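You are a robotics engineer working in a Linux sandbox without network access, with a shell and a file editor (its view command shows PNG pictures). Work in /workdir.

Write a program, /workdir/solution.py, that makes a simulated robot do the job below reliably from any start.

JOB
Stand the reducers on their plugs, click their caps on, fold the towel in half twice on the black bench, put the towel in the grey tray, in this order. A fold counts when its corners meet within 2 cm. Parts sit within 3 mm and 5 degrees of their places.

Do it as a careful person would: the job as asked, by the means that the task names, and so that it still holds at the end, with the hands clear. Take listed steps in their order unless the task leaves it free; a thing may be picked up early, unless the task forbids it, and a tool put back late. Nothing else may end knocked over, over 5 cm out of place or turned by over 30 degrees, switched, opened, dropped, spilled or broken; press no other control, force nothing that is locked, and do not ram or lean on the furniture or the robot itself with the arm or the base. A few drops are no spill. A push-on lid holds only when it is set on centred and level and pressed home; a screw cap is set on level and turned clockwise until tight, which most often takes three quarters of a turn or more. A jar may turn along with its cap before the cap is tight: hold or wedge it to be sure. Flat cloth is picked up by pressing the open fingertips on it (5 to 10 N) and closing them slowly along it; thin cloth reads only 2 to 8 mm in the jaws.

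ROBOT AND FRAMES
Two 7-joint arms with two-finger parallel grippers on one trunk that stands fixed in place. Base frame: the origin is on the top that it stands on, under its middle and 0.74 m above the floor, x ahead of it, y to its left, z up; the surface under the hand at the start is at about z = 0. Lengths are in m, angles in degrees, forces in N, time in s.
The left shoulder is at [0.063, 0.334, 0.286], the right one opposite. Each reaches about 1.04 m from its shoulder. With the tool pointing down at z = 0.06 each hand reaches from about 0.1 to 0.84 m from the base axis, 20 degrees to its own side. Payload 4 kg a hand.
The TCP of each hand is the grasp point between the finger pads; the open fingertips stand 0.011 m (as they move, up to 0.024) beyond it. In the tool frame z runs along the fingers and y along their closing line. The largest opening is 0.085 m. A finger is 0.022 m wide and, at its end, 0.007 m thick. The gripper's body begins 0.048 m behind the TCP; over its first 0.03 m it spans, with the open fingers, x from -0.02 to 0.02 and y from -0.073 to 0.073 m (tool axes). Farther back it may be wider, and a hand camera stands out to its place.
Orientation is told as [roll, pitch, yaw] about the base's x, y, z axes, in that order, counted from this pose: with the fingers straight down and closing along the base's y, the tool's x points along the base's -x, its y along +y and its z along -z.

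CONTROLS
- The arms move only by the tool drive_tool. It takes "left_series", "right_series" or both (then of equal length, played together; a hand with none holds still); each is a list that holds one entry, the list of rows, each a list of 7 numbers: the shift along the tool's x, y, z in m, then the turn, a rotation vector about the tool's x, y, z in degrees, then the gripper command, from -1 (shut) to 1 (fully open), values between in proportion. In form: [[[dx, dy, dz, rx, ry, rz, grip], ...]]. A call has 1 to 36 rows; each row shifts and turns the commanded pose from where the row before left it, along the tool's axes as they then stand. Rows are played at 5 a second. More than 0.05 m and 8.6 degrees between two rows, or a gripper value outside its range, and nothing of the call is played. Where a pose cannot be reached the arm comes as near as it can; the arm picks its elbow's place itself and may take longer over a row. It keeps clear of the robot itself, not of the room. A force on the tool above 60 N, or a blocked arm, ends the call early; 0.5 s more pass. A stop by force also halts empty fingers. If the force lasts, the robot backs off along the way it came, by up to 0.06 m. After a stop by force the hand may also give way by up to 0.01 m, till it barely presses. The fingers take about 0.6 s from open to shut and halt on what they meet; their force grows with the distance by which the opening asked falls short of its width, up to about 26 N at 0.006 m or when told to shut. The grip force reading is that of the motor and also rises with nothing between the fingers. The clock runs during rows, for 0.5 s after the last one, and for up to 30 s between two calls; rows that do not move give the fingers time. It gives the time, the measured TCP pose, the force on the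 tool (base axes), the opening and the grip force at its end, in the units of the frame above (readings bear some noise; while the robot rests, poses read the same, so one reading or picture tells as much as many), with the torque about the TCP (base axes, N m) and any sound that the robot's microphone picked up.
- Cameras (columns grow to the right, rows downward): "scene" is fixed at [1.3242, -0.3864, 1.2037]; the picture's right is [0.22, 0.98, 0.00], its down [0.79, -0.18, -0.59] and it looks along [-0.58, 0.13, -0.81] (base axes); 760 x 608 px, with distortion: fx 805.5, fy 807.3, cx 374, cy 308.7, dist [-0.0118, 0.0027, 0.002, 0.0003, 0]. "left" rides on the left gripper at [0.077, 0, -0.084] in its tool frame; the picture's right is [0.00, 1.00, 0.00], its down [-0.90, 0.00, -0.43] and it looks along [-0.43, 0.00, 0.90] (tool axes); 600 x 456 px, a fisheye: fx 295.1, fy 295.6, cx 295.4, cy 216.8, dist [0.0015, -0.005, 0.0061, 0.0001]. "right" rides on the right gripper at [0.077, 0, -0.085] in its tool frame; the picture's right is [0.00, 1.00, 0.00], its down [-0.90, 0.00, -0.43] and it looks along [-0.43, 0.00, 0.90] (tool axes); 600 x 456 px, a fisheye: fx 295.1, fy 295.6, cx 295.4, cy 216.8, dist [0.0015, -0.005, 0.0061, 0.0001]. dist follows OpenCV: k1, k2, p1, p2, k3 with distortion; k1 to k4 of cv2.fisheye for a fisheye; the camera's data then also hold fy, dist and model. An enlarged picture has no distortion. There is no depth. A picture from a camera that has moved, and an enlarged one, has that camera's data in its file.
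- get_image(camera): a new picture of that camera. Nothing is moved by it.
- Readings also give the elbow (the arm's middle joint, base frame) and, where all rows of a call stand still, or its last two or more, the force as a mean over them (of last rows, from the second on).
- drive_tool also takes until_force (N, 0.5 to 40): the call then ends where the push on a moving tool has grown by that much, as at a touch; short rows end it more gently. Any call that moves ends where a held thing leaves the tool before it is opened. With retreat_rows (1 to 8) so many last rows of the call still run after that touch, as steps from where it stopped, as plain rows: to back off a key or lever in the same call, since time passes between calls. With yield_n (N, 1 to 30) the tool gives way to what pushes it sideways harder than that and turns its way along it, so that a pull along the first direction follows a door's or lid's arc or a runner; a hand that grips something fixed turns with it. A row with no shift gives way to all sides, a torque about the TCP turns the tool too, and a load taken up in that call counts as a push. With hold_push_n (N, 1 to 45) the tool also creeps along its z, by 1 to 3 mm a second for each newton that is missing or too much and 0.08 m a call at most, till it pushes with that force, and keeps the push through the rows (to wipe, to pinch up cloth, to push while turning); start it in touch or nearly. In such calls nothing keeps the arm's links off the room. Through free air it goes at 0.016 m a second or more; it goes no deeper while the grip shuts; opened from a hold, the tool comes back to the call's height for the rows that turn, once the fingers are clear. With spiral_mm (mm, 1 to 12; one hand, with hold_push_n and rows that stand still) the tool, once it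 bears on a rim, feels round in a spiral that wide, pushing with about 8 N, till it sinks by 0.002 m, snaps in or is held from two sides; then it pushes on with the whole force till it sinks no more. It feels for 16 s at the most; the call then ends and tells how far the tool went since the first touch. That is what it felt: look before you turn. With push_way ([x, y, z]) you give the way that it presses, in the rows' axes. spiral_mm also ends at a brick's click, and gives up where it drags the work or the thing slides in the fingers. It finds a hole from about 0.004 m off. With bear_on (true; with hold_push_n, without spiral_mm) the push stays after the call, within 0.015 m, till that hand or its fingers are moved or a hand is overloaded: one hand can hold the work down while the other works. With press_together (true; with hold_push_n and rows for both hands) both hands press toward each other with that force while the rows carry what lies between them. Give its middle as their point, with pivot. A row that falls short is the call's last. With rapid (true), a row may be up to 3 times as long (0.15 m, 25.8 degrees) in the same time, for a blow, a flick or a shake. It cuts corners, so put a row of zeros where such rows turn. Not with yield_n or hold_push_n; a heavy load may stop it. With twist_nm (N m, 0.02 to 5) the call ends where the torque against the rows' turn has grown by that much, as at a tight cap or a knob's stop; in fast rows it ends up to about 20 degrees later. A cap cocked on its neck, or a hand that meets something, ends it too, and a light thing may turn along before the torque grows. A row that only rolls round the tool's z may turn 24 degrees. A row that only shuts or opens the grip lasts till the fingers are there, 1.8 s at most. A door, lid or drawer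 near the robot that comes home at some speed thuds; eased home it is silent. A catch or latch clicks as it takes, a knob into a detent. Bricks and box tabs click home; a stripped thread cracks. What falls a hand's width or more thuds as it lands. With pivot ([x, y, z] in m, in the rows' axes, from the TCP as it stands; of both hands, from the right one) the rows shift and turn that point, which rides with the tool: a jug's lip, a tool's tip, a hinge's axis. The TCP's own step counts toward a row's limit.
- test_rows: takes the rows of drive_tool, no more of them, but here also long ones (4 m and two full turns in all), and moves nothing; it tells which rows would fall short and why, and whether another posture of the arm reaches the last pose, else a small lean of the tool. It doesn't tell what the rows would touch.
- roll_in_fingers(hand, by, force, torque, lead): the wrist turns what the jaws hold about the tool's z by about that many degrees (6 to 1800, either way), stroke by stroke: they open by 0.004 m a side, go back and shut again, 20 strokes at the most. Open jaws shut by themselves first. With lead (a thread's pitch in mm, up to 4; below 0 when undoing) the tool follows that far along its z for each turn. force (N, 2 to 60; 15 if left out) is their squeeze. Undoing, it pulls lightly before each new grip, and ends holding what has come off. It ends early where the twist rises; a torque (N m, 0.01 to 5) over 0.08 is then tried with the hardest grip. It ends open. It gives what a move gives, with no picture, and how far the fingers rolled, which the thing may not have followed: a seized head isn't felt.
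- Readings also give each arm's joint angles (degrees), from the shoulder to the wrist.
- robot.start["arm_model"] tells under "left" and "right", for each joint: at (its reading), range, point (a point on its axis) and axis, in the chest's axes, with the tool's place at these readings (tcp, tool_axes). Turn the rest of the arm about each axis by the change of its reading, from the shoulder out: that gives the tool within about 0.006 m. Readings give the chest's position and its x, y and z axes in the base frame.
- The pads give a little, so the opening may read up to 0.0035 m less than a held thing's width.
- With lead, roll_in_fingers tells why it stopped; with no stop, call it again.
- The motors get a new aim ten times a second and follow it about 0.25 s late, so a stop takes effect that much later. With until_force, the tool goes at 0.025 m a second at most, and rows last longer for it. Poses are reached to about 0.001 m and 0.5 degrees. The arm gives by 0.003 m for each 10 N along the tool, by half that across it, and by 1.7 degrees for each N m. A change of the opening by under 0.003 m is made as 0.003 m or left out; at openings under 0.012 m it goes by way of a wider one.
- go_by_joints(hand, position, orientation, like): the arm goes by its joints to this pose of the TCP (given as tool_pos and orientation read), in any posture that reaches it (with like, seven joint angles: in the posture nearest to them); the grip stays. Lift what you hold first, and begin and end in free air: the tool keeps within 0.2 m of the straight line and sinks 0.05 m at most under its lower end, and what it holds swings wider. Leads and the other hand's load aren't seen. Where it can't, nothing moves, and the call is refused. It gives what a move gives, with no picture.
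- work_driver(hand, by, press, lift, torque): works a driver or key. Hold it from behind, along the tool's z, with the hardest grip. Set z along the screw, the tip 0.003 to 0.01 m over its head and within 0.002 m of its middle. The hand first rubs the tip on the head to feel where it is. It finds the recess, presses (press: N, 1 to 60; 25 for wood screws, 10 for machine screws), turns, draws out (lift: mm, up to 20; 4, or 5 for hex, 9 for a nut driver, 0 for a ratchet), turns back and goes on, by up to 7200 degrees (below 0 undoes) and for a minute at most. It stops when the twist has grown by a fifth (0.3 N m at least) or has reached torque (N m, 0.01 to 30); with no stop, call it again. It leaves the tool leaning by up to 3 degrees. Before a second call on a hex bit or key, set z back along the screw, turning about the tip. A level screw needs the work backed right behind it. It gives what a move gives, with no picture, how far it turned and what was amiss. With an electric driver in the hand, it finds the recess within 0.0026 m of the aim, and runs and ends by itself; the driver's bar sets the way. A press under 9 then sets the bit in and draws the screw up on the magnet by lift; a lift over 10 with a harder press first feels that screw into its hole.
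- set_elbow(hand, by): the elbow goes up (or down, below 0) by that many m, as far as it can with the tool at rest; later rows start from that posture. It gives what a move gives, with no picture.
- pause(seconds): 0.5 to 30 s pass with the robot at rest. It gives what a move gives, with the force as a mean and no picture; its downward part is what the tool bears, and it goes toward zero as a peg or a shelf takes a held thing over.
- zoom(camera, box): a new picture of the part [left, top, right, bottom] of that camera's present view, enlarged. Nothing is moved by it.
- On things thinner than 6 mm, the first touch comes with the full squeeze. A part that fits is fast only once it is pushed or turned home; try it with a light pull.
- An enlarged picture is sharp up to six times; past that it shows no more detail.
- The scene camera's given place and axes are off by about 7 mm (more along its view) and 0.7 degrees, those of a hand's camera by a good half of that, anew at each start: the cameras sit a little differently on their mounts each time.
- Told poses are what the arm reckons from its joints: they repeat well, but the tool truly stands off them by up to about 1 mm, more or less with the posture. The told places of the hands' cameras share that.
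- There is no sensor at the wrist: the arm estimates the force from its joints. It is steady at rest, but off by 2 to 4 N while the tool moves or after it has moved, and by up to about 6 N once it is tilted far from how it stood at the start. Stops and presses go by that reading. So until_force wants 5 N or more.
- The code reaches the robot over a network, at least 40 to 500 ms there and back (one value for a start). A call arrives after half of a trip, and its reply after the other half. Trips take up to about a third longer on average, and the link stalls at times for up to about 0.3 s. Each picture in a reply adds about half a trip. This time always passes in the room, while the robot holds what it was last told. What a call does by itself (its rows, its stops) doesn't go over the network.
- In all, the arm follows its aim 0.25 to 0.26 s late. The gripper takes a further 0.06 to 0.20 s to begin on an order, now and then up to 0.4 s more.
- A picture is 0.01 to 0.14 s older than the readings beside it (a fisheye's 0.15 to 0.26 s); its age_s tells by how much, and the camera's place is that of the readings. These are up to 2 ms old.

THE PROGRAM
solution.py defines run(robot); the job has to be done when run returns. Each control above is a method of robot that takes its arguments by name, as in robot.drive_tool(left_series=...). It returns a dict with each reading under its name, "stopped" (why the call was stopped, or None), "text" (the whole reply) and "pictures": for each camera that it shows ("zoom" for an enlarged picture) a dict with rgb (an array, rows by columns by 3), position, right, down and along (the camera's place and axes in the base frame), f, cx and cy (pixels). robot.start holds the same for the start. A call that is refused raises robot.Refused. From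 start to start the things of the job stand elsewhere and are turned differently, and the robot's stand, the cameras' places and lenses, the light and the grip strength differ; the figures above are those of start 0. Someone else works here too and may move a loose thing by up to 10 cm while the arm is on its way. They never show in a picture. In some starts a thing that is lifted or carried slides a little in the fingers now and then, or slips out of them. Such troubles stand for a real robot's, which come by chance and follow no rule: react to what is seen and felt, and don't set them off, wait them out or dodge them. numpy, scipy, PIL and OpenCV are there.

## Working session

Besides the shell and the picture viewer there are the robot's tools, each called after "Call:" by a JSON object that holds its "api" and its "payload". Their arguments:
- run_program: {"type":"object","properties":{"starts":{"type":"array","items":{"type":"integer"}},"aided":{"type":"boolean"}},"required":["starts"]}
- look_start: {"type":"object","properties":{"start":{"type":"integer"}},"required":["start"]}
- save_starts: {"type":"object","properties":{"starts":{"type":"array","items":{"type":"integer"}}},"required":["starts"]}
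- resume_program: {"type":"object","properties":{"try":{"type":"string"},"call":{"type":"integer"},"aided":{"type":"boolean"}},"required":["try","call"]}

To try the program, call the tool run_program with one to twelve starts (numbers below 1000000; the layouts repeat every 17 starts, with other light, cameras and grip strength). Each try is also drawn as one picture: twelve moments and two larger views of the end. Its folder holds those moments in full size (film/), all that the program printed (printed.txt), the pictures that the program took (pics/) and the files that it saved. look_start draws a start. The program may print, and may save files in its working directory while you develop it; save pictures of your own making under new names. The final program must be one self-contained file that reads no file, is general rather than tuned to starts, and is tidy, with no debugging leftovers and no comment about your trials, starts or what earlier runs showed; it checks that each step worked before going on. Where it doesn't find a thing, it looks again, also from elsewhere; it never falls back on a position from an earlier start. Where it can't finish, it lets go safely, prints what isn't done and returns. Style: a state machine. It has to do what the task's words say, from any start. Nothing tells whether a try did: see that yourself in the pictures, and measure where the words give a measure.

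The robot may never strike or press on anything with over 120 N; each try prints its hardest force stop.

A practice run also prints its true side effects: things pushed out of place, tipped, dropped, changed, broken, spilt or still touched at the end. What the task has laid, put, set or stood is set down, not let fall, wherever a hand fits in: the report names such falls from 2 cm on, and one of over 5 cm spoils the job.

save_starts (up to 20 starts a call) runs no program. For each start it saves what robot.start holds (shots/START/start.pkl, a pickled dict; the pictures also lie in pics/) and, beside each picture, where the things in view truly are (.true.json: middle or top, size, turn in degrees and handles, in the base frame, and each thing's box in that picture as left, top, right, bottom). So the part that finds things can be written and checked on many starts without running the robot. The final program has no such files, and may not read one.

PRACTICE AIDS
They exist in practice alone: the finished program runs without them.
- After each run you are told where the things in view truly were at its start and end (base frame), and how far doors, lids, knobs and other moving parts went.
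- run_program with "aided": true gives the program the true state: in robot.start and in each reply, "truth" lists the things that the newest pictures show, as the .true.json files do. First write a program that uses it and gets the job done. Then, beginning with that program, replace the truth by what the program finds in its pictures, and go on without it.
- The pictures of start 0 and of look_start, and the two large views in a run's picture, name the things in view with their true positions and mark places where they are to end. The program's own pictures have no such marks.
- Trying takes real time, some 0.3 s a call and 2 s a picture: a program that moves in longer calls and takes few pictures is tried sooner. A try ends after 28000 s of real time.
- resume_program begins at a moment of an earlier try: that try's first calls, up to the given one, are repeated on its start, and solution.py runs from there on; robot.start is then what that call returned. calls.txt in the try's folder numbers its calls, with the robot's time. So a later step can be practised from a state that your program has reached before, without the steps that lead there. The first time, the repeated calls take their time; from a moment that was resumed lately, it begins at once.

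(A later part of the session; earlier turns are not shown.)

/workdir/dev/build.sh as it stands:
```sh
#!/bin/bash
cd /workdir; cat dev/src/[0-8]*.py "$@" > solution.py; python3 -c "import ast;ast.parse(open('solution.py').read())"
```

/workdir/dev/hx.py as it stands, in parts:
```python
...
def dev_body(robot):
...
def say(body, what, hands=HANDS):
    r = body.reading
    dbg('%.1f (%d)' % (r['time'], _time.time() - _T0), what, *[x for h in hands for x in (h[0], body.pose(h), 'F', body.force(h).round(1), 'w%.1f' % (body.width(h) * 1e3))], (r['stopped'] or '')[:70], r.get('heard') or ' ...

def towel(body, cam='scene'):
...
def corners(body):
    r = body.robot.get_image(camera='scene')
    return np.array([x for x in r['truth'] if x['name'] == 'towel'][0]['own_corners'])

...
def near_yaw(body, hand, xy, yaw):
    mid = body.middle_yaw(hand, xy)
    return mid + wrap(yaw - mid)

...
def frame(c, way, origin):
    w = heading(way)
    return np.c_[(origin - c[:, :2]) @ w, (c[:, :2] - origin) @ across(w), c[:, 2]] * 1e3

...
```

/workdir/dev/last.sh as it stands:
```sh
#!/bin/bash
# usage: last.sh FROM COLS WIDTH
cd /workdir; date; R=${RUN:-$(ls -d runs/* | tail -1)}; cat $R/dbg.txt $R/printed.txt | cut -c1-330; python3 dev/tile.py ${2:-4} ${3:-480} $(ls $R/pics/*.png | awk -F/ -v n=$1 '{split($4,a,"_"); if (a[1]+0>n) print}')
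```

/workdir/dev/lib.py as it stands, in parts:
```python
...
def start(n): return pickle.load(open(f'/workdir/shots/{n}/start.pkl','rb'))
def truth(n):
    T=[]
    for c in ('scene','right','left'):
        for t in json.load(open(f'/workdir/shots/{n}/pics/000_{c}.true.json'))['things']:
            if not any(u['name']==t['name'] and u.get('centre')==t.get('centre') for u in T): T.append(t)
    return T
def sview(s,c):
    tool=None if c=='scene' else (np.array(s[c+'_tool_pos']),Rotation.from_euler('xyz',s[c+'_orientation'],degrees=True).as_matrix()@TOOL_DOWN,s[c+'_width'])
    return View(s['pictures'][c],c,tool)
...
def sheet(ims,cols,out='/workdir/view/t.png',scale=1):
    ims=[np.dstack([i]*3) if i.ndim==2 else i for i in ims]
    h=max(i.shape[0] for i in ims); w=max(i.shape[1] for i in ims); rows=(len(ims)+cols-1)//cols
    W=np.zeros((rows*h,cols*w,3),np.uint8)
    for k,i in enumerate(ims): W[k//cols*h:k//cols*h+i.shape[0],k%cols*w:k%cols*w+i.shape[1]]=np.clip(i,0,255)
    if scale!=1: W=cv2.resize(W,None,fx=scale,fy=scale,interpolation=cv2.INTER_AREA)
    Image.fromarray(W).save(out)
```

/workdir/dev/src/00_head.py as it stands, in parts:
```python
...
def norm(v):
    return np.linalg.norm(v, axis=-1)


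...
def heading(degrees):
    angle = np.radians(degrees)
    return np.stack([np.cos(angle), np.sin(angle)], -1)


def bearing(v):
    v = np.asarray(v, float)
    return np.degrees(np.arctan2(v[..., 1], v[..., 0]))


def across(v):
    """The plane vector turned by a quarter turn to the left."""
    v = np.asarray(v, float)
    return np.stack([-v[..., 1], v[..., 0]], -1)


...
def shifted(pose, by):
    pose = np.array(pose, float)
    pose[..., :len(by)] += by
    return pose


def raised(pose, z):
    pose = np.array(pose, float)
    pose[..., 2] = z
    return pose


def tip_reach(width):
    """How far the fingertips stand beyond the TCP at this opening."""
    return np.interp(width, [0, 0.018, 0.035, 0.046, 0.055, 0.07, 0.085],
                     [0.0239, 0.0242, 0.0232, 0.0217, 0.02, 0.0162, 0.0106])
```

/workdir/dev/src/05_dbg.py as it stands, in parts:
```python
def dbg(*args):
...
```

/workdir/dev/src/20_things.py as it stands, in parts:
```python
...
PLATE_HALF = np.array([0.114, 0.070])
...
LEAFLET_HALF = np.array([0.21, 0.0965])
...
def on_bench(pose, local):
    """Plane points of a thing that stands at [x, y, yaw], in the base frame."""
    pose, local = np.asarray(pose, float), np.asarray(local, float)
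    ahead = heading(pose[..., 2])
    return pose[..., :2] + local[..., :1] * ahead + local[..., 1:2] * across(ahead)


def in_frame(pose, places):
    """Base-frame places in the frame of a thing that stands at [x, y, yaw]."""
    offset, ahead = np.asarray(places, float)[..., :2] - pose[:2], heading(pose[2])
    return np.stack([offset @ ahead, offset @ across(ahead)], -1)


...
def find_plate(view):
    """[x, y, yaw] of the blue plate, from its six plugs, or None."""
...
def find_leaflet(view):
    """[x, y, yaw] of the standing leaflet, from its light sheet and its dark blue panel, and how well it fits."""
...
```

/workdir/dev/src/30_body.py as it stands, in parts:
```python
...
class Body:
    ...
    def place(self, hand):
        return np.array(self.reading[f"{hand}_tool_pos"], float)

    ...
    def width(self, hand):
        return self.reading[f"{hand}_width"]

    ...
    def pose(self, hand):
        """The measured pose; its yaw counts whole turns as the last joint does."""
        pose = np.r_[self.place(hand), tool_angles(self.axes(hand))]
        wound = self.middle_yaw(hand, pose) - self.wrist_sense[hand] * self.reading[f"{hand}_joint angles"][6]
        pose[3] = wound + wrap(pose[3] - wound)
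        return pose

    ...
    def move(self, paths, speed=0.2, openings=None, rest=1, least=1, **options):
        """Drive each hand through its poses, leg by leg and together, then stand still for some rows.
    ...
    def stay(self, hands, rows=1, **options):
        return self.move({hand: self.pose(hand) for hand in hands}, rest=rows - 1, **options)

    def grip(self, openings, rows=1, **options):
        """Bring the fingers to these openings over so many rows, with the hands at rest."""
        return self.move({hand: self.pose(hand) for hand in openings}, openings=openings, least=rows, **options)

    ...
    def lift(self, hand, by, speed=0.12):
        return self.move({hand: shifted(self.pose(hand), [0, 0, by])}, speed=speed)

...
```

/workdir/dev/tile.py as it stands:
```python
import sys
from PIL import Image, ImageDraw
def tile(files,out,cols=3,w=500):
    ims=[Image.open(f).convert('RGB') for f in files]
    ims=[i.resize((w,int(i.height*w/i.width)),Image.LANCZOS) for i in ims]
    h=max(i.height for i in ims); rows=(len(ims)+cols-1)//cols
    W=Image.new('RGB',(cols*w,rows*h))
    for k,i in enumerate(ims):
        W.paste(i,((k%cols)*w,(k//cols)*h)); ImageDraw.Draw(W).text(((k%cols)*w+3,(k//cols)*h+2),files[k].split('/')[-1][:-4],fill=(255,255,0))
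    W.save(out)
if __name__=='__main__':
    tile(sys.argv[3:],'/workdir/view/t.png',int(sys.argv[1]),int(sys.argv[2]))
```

View /workdir/view/t.png

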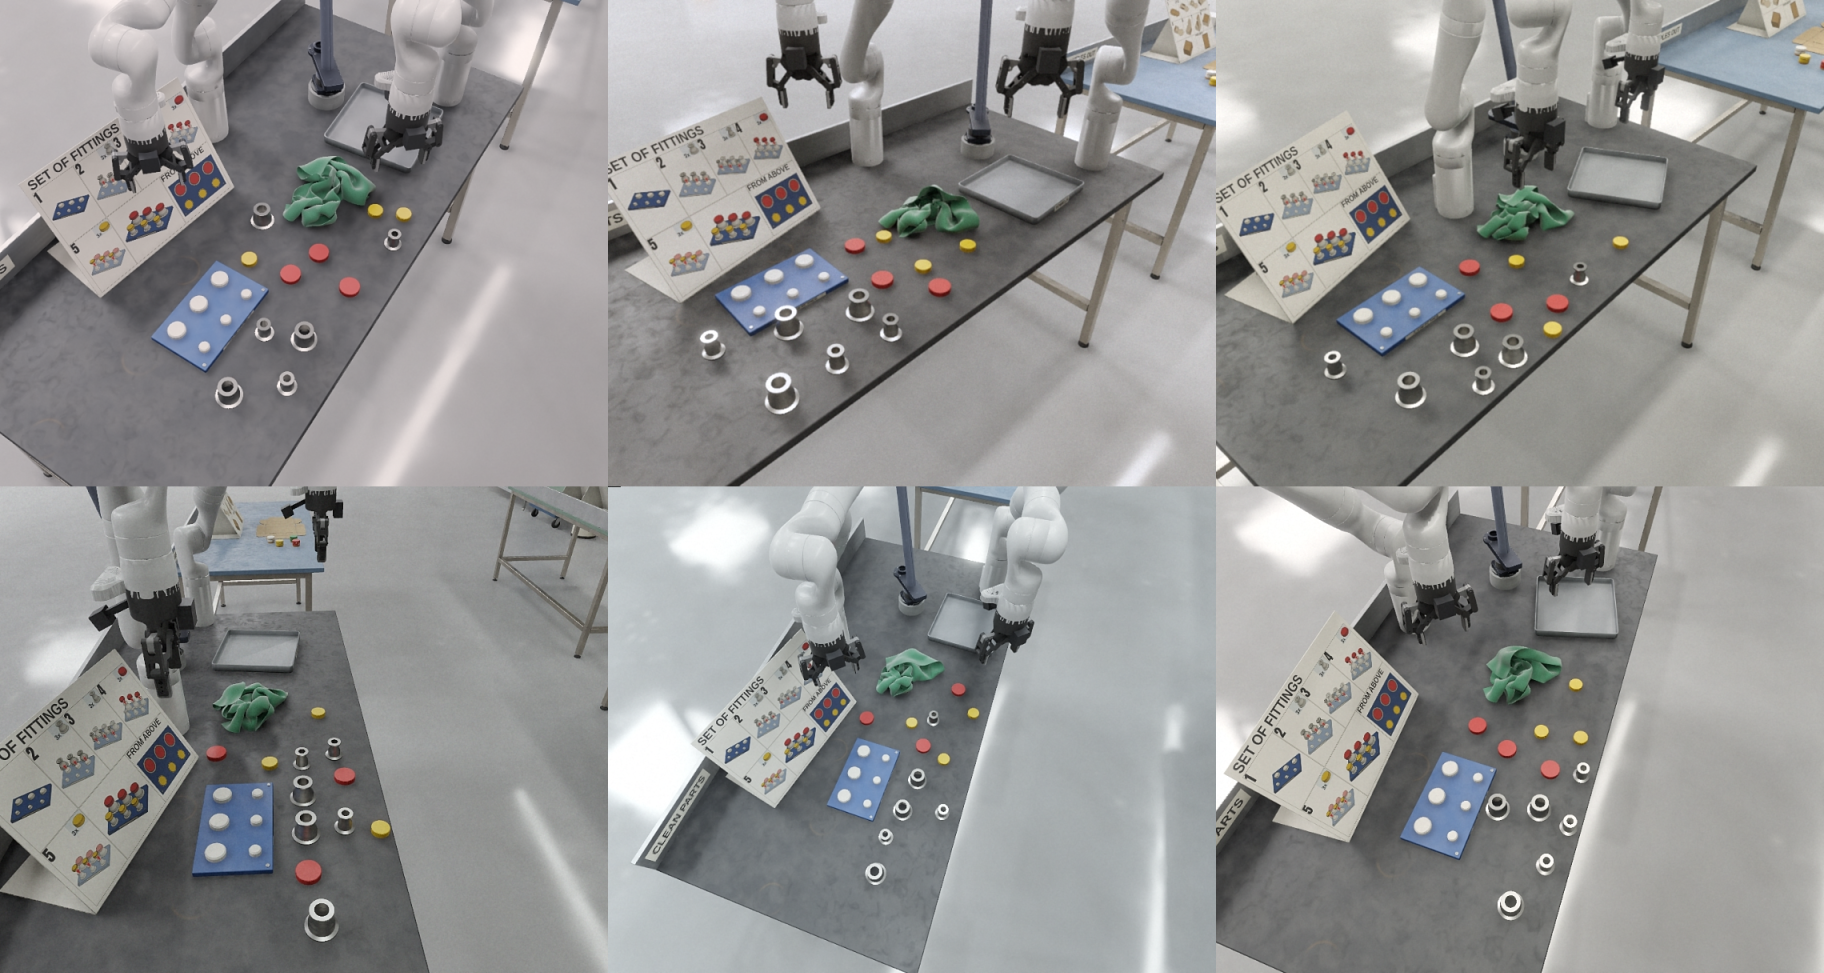

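```bash
cd /workdir; cat > dev/e26.py <<'E'

def run(robot):
    body = dev_body(robot); h = 'right'
    a, b = np.array([0.350, -0.032]), np.array([0.493, -0.173])
    way = bearing(across(a - b)); 
    way = way if heading(way) @ heading(225) > 0 else way + 180
    way = way % 360
    g = (a + b) / 2 - 0.012 * heading(way)
    def show(n):
        c = corners(body); w = body.pose(h)[3] - yaw + way
        dbg(n, frame(c, w, body.place(h)[:2])[[0, 3, 2, 1]].T.round(), 'max %.1f' % (1e3 * norm(c[:, None] - c).max()), body.width(h) * 1e3); body.robot.get_image(camera=h)
    yaw = near_yaw(body, h, g, way + 90)
    opening = 0.05
    P = np.r_[g, tip_reach(opening) + 0.005, yaw, 0, 0]
    body.move({h: [raised(P, 0.15), raised(P, 0.06)]}, openings={h: opening}); show('over')
    body.move({h: P}, speed=0.06)
    body.stay([h], 4, hold_push_n=5); say(body, 'pressed', [h]); show('pressed')
    body.grip({h: 0.018}, rows=5, hold_push_n=5, rest=0); say(body, 'part', [h]); show('part')
    body.move({h: shifted(body.pose(h), [0, 0, 0.005])}, rest=0)
    body.grip({h: 0.0}, rest=0); say(body, 'shut', [h]); show('shut')
    tray, tw = np.array([0.229, 0.1]), 139
    def at(xy, w, z): return np.r_[xy, z + 0.024, yaw + w - way, 0, 0]
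    # the packet turns about its middle while that goes to its place before the tray
    m0 = g - 0.063 * heading(way); m1 = tray - 0.24 * heading(tw)
    path = [at(g, way, 0.015)] + [at(m0 + s * (m1 - m0) + 0.063 * heading(way + s * (tw - way)), way + s * (tw - way), 0.015) for s in (0.25, 0.5, 0.75, 1.0)]
    body.move({h: path}, speed=0.08); show('lined')
    body.move({h: [at(tray - 0.14 * heading(tw), tw, 0.05), at(tray - 0.05 * heading(tw), tw, 0.05)]}, speed=0.08); show('rim')
    body.move({h: [at(tray + 0.03 * heading(tw), tw, 0.035), at(tray + 0.075 * heading(tw), tw, 0.014)]}, speed=0.08); show('in')
    body.grip({h: 0.04}, rest=1); body.lift(h, 0.12); show('free'); towel(body)
E
./dev/build.sh dev/hx.py dev/e26.py
```

```text
(no output)
```

Call:
{"api": "resume_program", "payload": {"try": "040_start1", "call": 445, "aided": true}}

```text
start 1: the program ran to its end; ended at 713 s after 28 calls; force stops 0; side effects: none; picture: runs/041_start1/film.png
truly, at the start (base frame, m): large reducer middle [0.919, -0.383, 0.023], turned 167.0 degrees; large reducer middle [0.763, -0.408, 0.023], turned -86.0 degrees; large reducer middle [0.711, -0.279, 0.023], turned 152.0 degrees; small reducer middle [0.845, -0.304, 0.02], turned -171.0 degrees; small reducer middle [0.821, -0.53, 0.02], turned 50.0 degrees; small reducer middle [0.766, -0.215, 0.02], turned -1.0 degrees; red dust cap middle [0.618, -0.243, 0.006], turned 142.0 degrees; red dust cap middle [0.638, -0.123, 0.006], turned -48.0 degrees; red dust cap middle [0.502, -0.314, 0.006], turned -46.0 degrees; yellow dust cap middle [0.463, -0.251, 0.006], turned -55.0 degrees; yellow dust cap middle [0.492, -0.057, 0.006], turned 88.0 degrees; yellow dust cap middle [0.571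, -0.158, 0.006], turned 57.0 degrees; towel middle [0.381, -0.154, 0.027], its own corners [[0.456, -0.217, 0.001], [0.369, -0.261, 0.001], [0.374, -0.218, 0.033], [0.412, -0.032, 0.001]], 22% lying open; black bench top [0.376, -0.26, 0.0], turned 135.0 degrees; towel tray top [0.229, 0.1, 0.004], turned 139.0 degrees; fittings leaflet middle [0.471, -0.613, 0.133], turned 149.0 degrees
truly, at the end (base frame, m): large reducer middle [0.682, -0.521, 0.035], turned 127.0 degrees; large reducer middle [0.629, -0.467, 0.035], turned -85.0 degrees; large reducer middle [0.576, -0.414, 0.035], turned 139.0 degrees; small reducer middle [0.68, -0.416, 0.032], turned -173.0 degrees; small reducer middle [0.733, -0.469, 0.032], turned 76.0 degrees; small reducer middle [0.626, -0.363, 0.032], turned 2.0 degrees; red dust cap middle [0.629, -0.467, 0.054], turned 147.0 degrees; red dust cap middle [0.682, -0.521, 0.054], turned -58.0 degrees; red dust cap middle [0.576, -0.414, 0.054], turned -14.0 degrees; yellow dust cap middle [0.626, -0.363, 0.049], turned -54.0 degrees; yellow dust cap middle [0.733, -0.469, 0.049], turned 90.0 degrees; yellow dust cap middle [0.68, -0.417, 0.05], turned 70.0 degrees; towel middle [0.216, 0.109, 0.009], its own corners [[0.331, 0.14, 0.014], [0.327, 0.135, 0.007], [0.326, 0.135, 0.008], [0.32, 0.135, 0.016]], 26% lying open; black bench top [0.376, -0.26, 0.0], turned 135.0 degrees; towel tray top [0.229, 0.1, 0.004], turned 139.0 degrees; grey tray middle [0.229, 0.1, 0.013], turned 139.0 degrees
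```

```bash
cd /workdir; ./dev/last.sh 503 4 450
```

```text
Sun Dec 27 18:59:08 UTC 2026
over [[140.0 138.0 142.0 132.0] [-93.0 -79.0 -85.0 -79.0] [7.0 12.0 4.0 2.0]] max 16.3 49.5
695.2 (91) pressed r [0.430 -0.094 0.024 315.1 0.000 -0.200] F [-0.900 0.300 3.3] w49.5  
pressed [[138.0 137.0 140.0 130.0] [-96.0 -81.0 -88.0 -82.0] [7.0 12.0 4.0 2.0]] max 16.3 49.5
697.5 (98) part r [0.431 -0.094 0.028 315.2 0.000 0.100] F [1.8 0.700 6.1] w16.5  
part [[122.0 120.0 124.0 115.0] [-97.0 -82.0 -89.0 -84.0] [7.0 13.0 4.0 2.0]] max 15.4 16.5
699.7 (105) shut r [0.430 -0.094 0.030 315.2 -0.100 0.300] F [-0.200 1.4 1.2] w4.5  
shut [[123.0 121.0 125.0 116.0] [-97.0 -82.0 -90.0 -85.0] [7.0 13.0 4.0 2.0]] max 16.2 4.5
lined [[96.0 97.0 98.0 88.0] [-119.0 -105.0 -113.0 -109.0] [8.0 12.0 3.0 2.0]] max 14.8 4.5
rim [[116.0 116.0 116.0 114.0] [-95.0 -85.0 -89.0 -89.0] [8.0 12.0 5.0 3.0]] max 11.4 4.5
in [[125.0 120.0 125.0 126.0] [-97.0 -87.0 -91.0 -92.0] [14.0 16.0 8.0 7.0]] max 11.4 4.5
free [[125.0 120.0 125.0 125.0] [-98.0 -87.0 -91.0 -92.0] [14.0 16.0 8.0 7.0]] max 12.2 40.5
  towel [[0.331 0.140 0.014] [0.327 0.135 0.007] [0.326 0.135 0.008] [0.320 0.135 0.016]] sides [0.009 0.001 0.010 0.012] diag [0.009 0.011] {'centre': [0.216, 0.109, 0.009], 'top_z': 0.028, 'lies_open': 0.26}
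```

View /workdir/view/t.png

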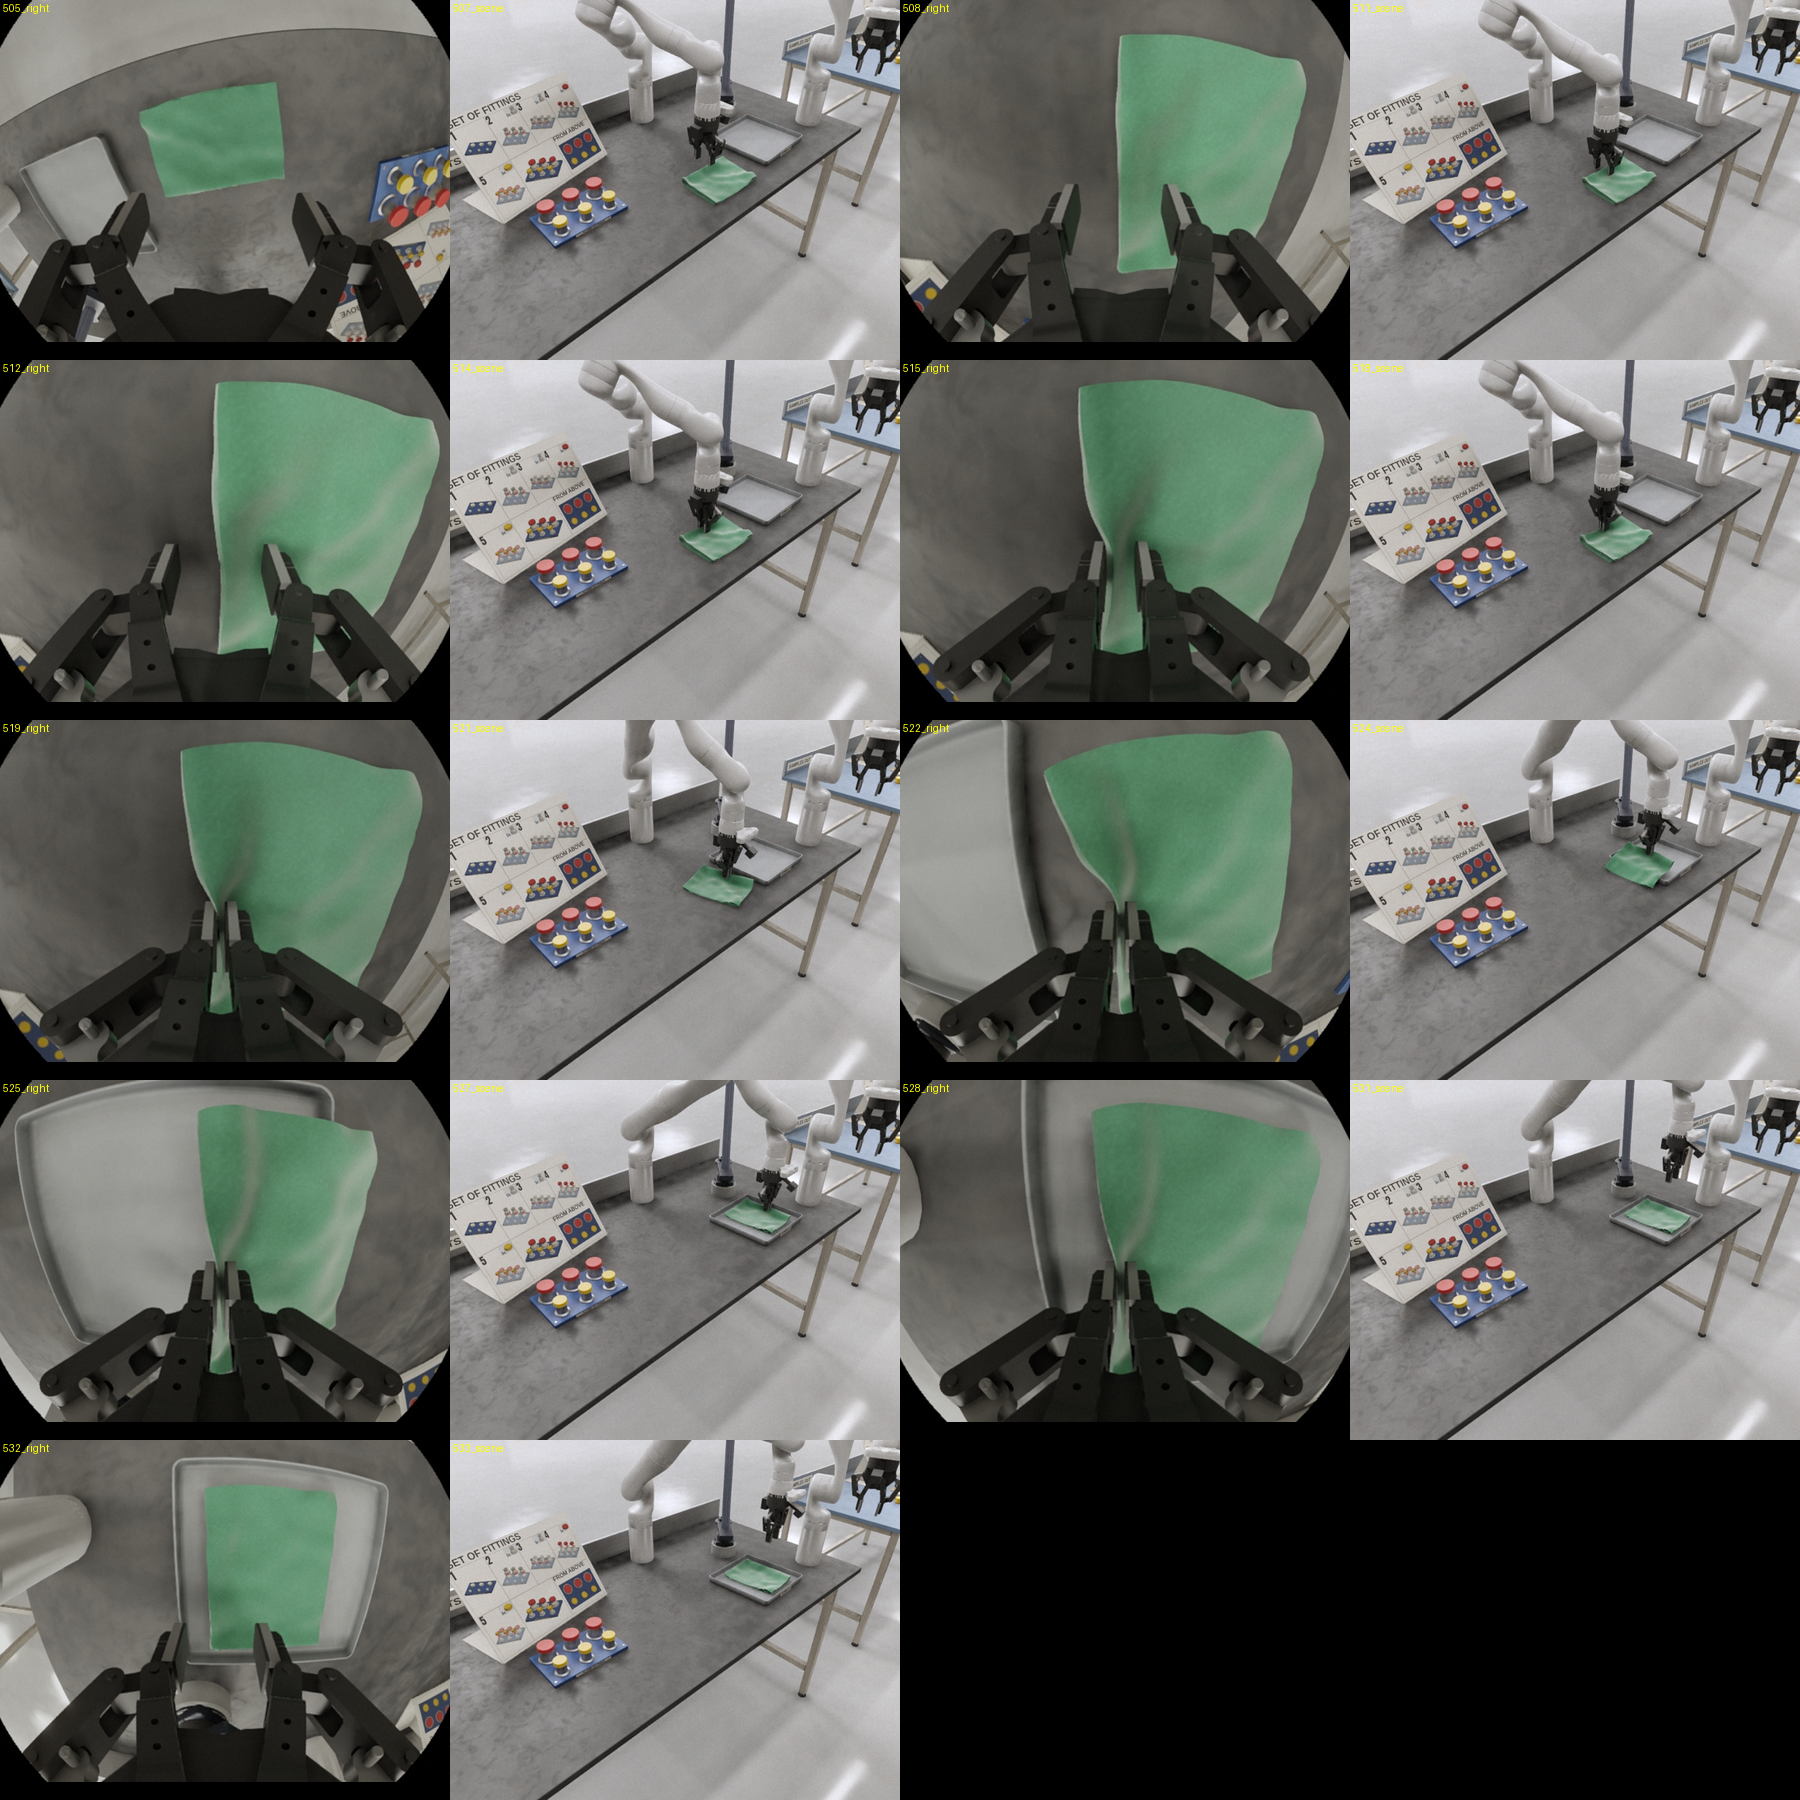

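```bash
cd /workdir; cat dev/e1.py dev/e2.py dev/e3.py dev/e8.py; for r in 009 010 011 012 018; do echo == $r; ls runs/${r}_start1/pics/*.png | tail -14 | xargs -n1 basename | tr '\n' ' '; done; python3 dev/tile.py 5 380 $(ls runs/009_start1/pics/*right.png | tail -2) $(ls runs/010_start1/pics/*right.png | tail -3) $(ls runs/011_start1/pics/*right.png | tail -2)  $(ls runs/012_start1/pics/*right.png | tail -3)
```

```text
def pinch(body, hand, xy, yaw, opening=0.055):
    pose = np.r_[xy, 0.09, yaw, 0, 0]
    body.move({hand: [raised(body.pose(hand), 0.2), raised(pose, 0.2), pose, raised(pose, tip_reach(opening) + 0.01)]}, openings={hand: opening})
    towel(body, hand)
    body.stay([hand], 2, hold_push_n=8); say(body, 'pressed', [hand]); dbg(body.reading['text'][:400])
    body.grip({hand: 0.0}, rows=6, hold_push_n=8); say(body, 'shut', [hand]); dbg(body.reading['text'][:400])
    body.lift(hand, 0.02); say(body, 'lifted', [hand])
    towel(body, hand)

def run(robot):
    body = dev_body(robot)
    body.move({'right': raised(body.pose('right'), 0.25)})
    c = towel(body)
    pinch(body, 'right', c[0, :2] + 0.025 * heading(135), 225)
    c = towel(body)
    pinch(body, 'left', c[3, :2] + 0.025 * heading(-90), 180)
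    mid = np.array([0.40, -0.12]); d = heading(112)
    def both(shift, z, gap, **k):
        m = mid + shift * heading(22)
        body.move({'left': np.r_[m + d * gap / 2, z, 180, 0, 0], 'right': np.r_[m - d * gap / 2, z, 225, 0, 0]}, **k)
        say(body, 'both')
    both(0, 0.36, 0.2, speed=0.15); towel(body)
    for gap in (0.23, 0.25):
        both(0, 0.36, gap, speed=0.05); towel(body)
    both(0.12, 0.34, 0.25)
    both(-0.14, 0.04, 0.25, speed=0.15); towel(body)
    body.grip({h: 0.05 for h in HANDS}, rows=2)
    both(-0.14, 0.25, 0.3); towel(body); towel(body, 'right')

def lay(body, hand, a, b, z0):
    yaw = body.pose(hand)[3]
    body.move({hand: easy(body, hand, np.r_[a, z0])}, speed=0.15, rest=3)
    towel(body)
    body.move({hand: [easy(body, hand, np.r_[(a + b) / 2, 0.4 * z0]), easy(body, hand, np.r_[b, 0.04])]}, speed=0.15); say(body, 'laid', [hand])
    body.grip({hand: 0.05}, rows=1)

def run(robot):
    body = dev_body(robot)
    c = top(body, 'right', [0.38, -0.154])
    pinch(body, 'right', [0.41, -0.06], 180)
    body.move({'right': easy(body, 'right', np.r_[uv(-0.42, 0.25), 0.5])}, speed=0.2, rest=3); say(body, 'up', ['right'])
    towel(body)
    lay(body, 'right', uv(-0.42, 0.36), uv(-0.42, -0.02), 0.42)
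    c = top(body, 'right')
    park(body, 'right')
    k = (c[:, :2] @ heading(45)).argmax()
    pinch(body, 'left', c[k, :2] - 0.015 * heading(45), 135, pics=True)
    body.move({'left': easy(body, 'left', np.r_[uv(-0.42, 0.25), 0.53])}, speed=0.2, rest=3); say(body, 'up', ['left'])
    towel(body); towel(body, 'right')
    lay(body, 'left', uv(-0.42, -0.02), uv(-0.42, 0.38), 0.48)
    c = top(body, 'left')

def run(robot):
    body = dev_body(robot)
    park(body, 'left')
    for hand, k, b in (('right', 3, 62), ('left', 0, 93)):
        for inset, opening in ((0.02, 0.05), (0.028, 0.05), (0.035, 0.06)) if k == 3 else ((0.012, 0.04), (0.02, 0.05), (0.03, 0.05)):
            c = towel(body)
            pinch(body, hand, c[k, :2] + inset * heading(b), b + 90)
            if body.width(hand) > 0.0008: break
    towel(body, 'right')
    yl, yr = body.pose('left')[3], body.pose('right')[3]
    def both(mid, ang, z, gap, **k):
        d = heading(ang)
        body.move({'left': easy(body, 'left', np.r_[mid + d * gap / 2, z], yl), 'right': easy(body, 'right', np.r_[mid - d * gap / 2, z], yr)}, **k)
        say(body, 'both')
    both(uv(-0.42, 0.15), 30, 0.2, 0.24, speed=0.15)
    both(uv(-0.42, 0.15), 80, 0.33, 0.28, speed=0.15); towel(body)
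    for gap in (0.32, 0.345, 0.36, 0.375):
        both(uv(-0.44, 0.28), 135, 0.35, gap, speed=0.1, rest=2); towel(body)
        if norm(body.force('left') - body.force('right')) > 6: break
    gap -= 0.01
    both(uv(-0.44, 0.34), 135, 0.31, gap, speed=0.1)
    both(uv(-0.44, 0.24), 135, 0.14, gap, speed=0.1)
    both(uv(-0.44, 0.04), 135, 0.033, gap, speed=0.1); towel(body)
    body.grip({h: 0.04 for h in HANDS}, rows=2)
    body.move({h: raised(body.pose(h), 0.15) for h in HANDS})
    park(body, 'left'); top(body, 'right')

def run(robot):
    body = dev_body(robot)
    body.elbow_up('right')
    P = take(body, {'left': 2})
    body.move({'left': shifted(P['left'], 0.06 * heading(150))}, speed=0.1)
    P = take(body, {'right': 3}); P['left'] = body.pose('left')
    towel(body); towel(body, 'left'); towel(body, 'right')
    yl, yr = P['left'][3], P['right'][3]
    d = P['left'][:2] - P['right'][:2]; a0 = bearing(d); gap = norm(d); dbg(a0, gap)
    def leg(mid, ang, z, gap): return (np.r_[mid + heading(ang) * gap / 2, z], np.r_[mid - heading(ang) * gap / 2, z], yl + ang - a0, yr + ang - a0)
    duo(body, [leg(uv(-0.42, 0.2), 135, 0.2, gap), leg(uv(-0.42, 0.36), 135, 0.4, gap)], speed=0.15, rest=3)
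    gap = stretch(body, gap, lambda g: leg(uv(-0.42, 0.36), 135, 0.4, g))
    duo(body, [leg(uv(-0.42, 0.45), 135, 0.39, gap)], speed=0.1, rest=3)
    towel(body)
    duo(body, [leg(uv(-0.42, 0.35), 135, 0.30, gap), leg(uv(-0.42, 0.2), 135, 0.14, gap), leg(uv(-0.42, 0.07), 135, 0.02, gap), leg(uv(-0.42, 0.05), 135, 0.008, gap)], speed=0.12)
    towel(body); towel(body, 'left'); towel(body, 'right')
    body.grip({h: 0.02 for h in HANDS})
    body.move({h: raised(body.pose(h), 0.15) for h in HANDS})
    park(body, 'left'); top(body, 'right', uv(-0.43, 0.27))
== 009
302_right.png 304_scene.png 306_right.png 310_right.png 311_scene.png 313_left.png 317_left.png 319_scene.png 321_scene.png 323_scene.png 326_scene.png 329_scene.png 330_right.png == 010
303_right.png 305_right.png 312_scene.png 314_scene.png 318_right.png 321_left.png 326_left.png 328_scene.png 329_right.png 331_scene.png 335_left.png == 011
338_left.png 339_left.png 342_right.png 346_right.png 347_scene.png 349_left.png 353_left.png 356_scene.png 358_scene.png 360_scene.png 362_scene.png 364_scene.png 368_scene.png 373_right.png == 012
337_left.png 339_scene.png 344_scene.png 349_scene.png 354_right.png 357_scene.png 359_scene.png 363_scene.png 368_right.png == 018
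416_right.png 417_scene.png 422_scene.png 426_scene.png 427_left.png 428_right.png 432_scene.png 434_scene.png 435_left.png 436_right.png 441_right.png 
```

View /workdir/view/t.png

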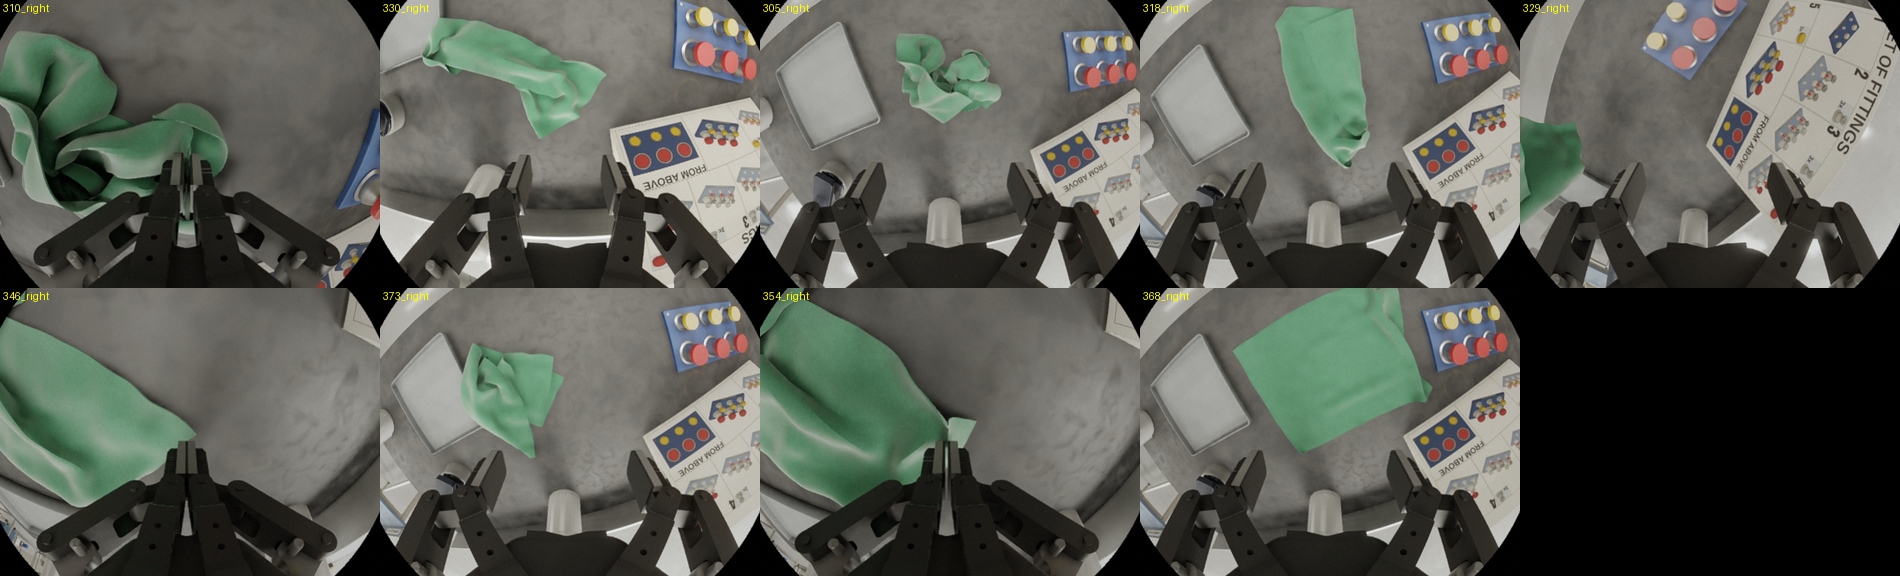

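```bash
cd /workdir; for r in 026 027 028 029 030 031 032 033; do echo == $r; grep -E "hang|free|laid|meet" runs/${r}_start1/dbg.txt | cut -c1-220; done; python3 - <<'E'
import sys; sys.path.insert(0,'dev')
from lib import *
ims=[]
for n in range(17):
    s=start(n); T=truth(n); v=sview(s,'scene')
    pl=find_plate(v); lf,_=find_leaflet(v)
    b=[t for t in T if t['name']=='black bench'][0]; tr=[t for t in T if t['name']=='towel tray'][0]
    ang=b.get('yaw',b.get('turn')); B=np.r_[np.array(b.get('centre',b.get('top')))[:2],ang]
    trp=np.r_[np.array(tr.get('centre',tr.get('top')))[:2],tr.get('yaw',tr.get('turn'))]
    im=np.full((330,400,3),255,np.uint8)
    def px(p):
        l=in_frame(B,p); return np.int32(np.stack([200-l[...,0]*270,130+l[...,1]*270*1],-1))
    sq=np.array([[-1,-1],[1,-1],[1,1],[-1,1]])
    cv2.polylines(im,[px(on_bench(B,sq*[.74,.358]))],True,(0,0,0))
    cv2.polylines(im,[px(on_bench(trp,sq*.1225))],True,(120,120,120),2)
    cv2.polylines(im,[px(on_bench(pl,sq*PLATE_HALF))],True,(0,0,255),2)
    cv2.polylines(im,[px(on_bench(lf,sq*LEAFLET_HALF))],True,(200,150,0),2)
    for c,r in (((0.06,.33),.05),((0.06,-.33),.05),((0,0),.05)): cv2.circle(im,tuple(px(np.array(c)).tolist()),int(r*270),(0,0,0),2)
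    cv2.circle(im,tuple(px(np.array((0.063,.334))).tolist()),int(.72*270),(0,200,0),1)
    cv2.circle(im,tuple(px(np.array((0.063,-.334))).tolist()),int(.25*270),(255,0,0),1)
    cv2.putText(im,str(n),(5,25),0,.8,(0,0,0),2)
    ims.append(im[:260])
    print(n,'tray u min %.3f plate u max %.3f'%(in_frame(B,on_bench(trp,sq*.1225))[:,0].min(), in_frame(B,on_bench(pl,sq*PLATE_HALF))[:,0].max()))
sheet(ims,4)
E
```

```text
== 026
   meet 0-3 [9.0 14.0 12.0] 1-2 [-13.0 11.0 15.0] 0-1 [26.0 -6.0 3.0] 3-2 [4.0 -9.0 6.0] max 27.7
   meet 0-3 [8.0 17.0 -11.0] 1-2 [-23.0 0.000 -1.0] 0-1 [28.0 2.0 -1.0] 3-2 [-3.0 -15.0 9.0] max 28.1
   meet 0-3 [9.0 18.0 -12.0] 1-2 [-22.0 0.000 -1.0] 0-1 [29.0 2.0 -1.0] 3-2 [-2.0 -16.0 10.0] max 29.1
== 027
== 028
== 029
== 030
225 0 0 0.040 F -0.495 hang [[3.5 10.6 -6.0] [-7.8 10.6 -4.0]] laid [[-9.2 12.0 -2.0] [-12.0 9.2 0.000]] len [181.2 179.8 167.8 172.0] [8.0 1.0 1.0 10.0] [2.7 2.7]
45 0 0 0.040 F 2.1 hang [[4.2 9.9 -6.0] [-7.1 8.5 -2.0]] laid [[-5.7 11.3 3.0] [-3.5 7.8 -4.0]] len [168.9 175.2 178.8 174.5] [4.0 3.0 7.0 1.0] [2.7 3.2]
225 0.004 0 0.040 F 1.3 hang [[2.8 9.9 -6.0] [-7.1 7.1 -2.0]] laid [[-12.7 11.3 -2.0] [-10.6 7.8 0.000]] len [179.8 179.1 168.5 167.1] [9.0 1.0 1.0 11.0] [2.7 2.7]
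45 0.004 0 0.040 F 1.5 hang [[2.1 9.2 -6.0] [-7.8 7.8 -1.000]] laid [[-3.5 12.0 3.0] [-1.4 7.1 -4.0]] len [171.0 177.4 178.8 174.5] [4.0 3.0 7.0 1.0] [2.7 2.7]
225 0.004 40 0.040 F 2.5 hang [[0.707 9.2 -7.0] [-6.4 6.4 -1.0]] laid [[-12.0 10.6 0.000] [-5.7 5.7 0.000]] len [192.5 194.0 188.3 180.5] [11.0 1.0 1.0 11.0] [2.7 2.7]
45 0.004 40 0.040 F 0.990 hang [[2.1 10.6 -5.0] [-6.4 7.8 0.000]] laid [[-9.2 10.6 3.0] [-7.1 7.1 -3.0]] len [208.5 207.1 214.1 217.7] [4.0 3.0 6.0 1.0] [2.7 2.7]
225 0.004 0 0.000 F 1.3 hang [[2.1 9.2 -7.0] [-8.5 7.1 -2.0]] laid [[-14.8 7.8 -7.0] [-11.3 5.7 0.000]] len [179.1 179.1 167.8 164.3] [4.0 1.0 1.0 11.0] [3.2 2.7]
45 0.004 0 0.100 F 3.3 hang [[2.1 9.2 -6.0] [-7.8 7.8 -1.000]] laid [[-4.2 11.3 3.0] [-2.1 7.8 -4.0]] len [171.0 177.4 179.5 175.2] [4.0 3.0 7.0 1.0] [2.7 3.2]
== 031
hang [[5.2 17.9 5.0] [-9.2 13.7 -4.0]] laid [[10.2 21.8 -9.0] [-8.4 17.2 1.0]]
free [[9.6 20.5 -9.0] [-8.4 17.2 1.0]]
== 032
hang [[245.5 144.8 346.0] [239.8 -145.8 345.0] [224.9 -145.7 18.0] [240.3 139.2 23.0]]
free [[233.9 136.2 3.0] [210.0 -137.1 3.0] [250.7 -142.3 1.0] [268.3 134.3 9.0]]
== 033
hang [[1.8 3.8 -12.0] [-13.3 1.5 1.0]] laid [[-14.6 2.1 -7.0] [-7.6 0.425 0.000]]
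free [[-13.7 2.5 -7.0] [-7.6 0.425 0.000]]
0 tray u min 0.247 plate u max -0.204
1 tray u min 0.228 plate u max -0.203
2 tray u min 0.248 plate u max -0.232
3 tray u min 0.276 plate u max -0.228
4 tray u min 0.241 plate u max -0.196
5 tray u min 0.247 plate u max -0.206
6 tray u min 0.237 plate u max -0.226
7 tray u min 0.221 plate u max -0.214
8 tray u min 0.245 plate u max -0.218
9 tray u min 0.253 plate u max -0.210
10 tray u min 0.258 plate u max -0.208
11 tray u min 0.251 plate u max -0.216
12 tray u min 0.231 plate u max -0.221
13 tray u min 0.245 plate u max -0.211
14 tray u min 0.243 plate u max -0.211
15 tray u min 0.252 plate u max -0.222
16 tray u min 0.241 plate u max -0.220
```

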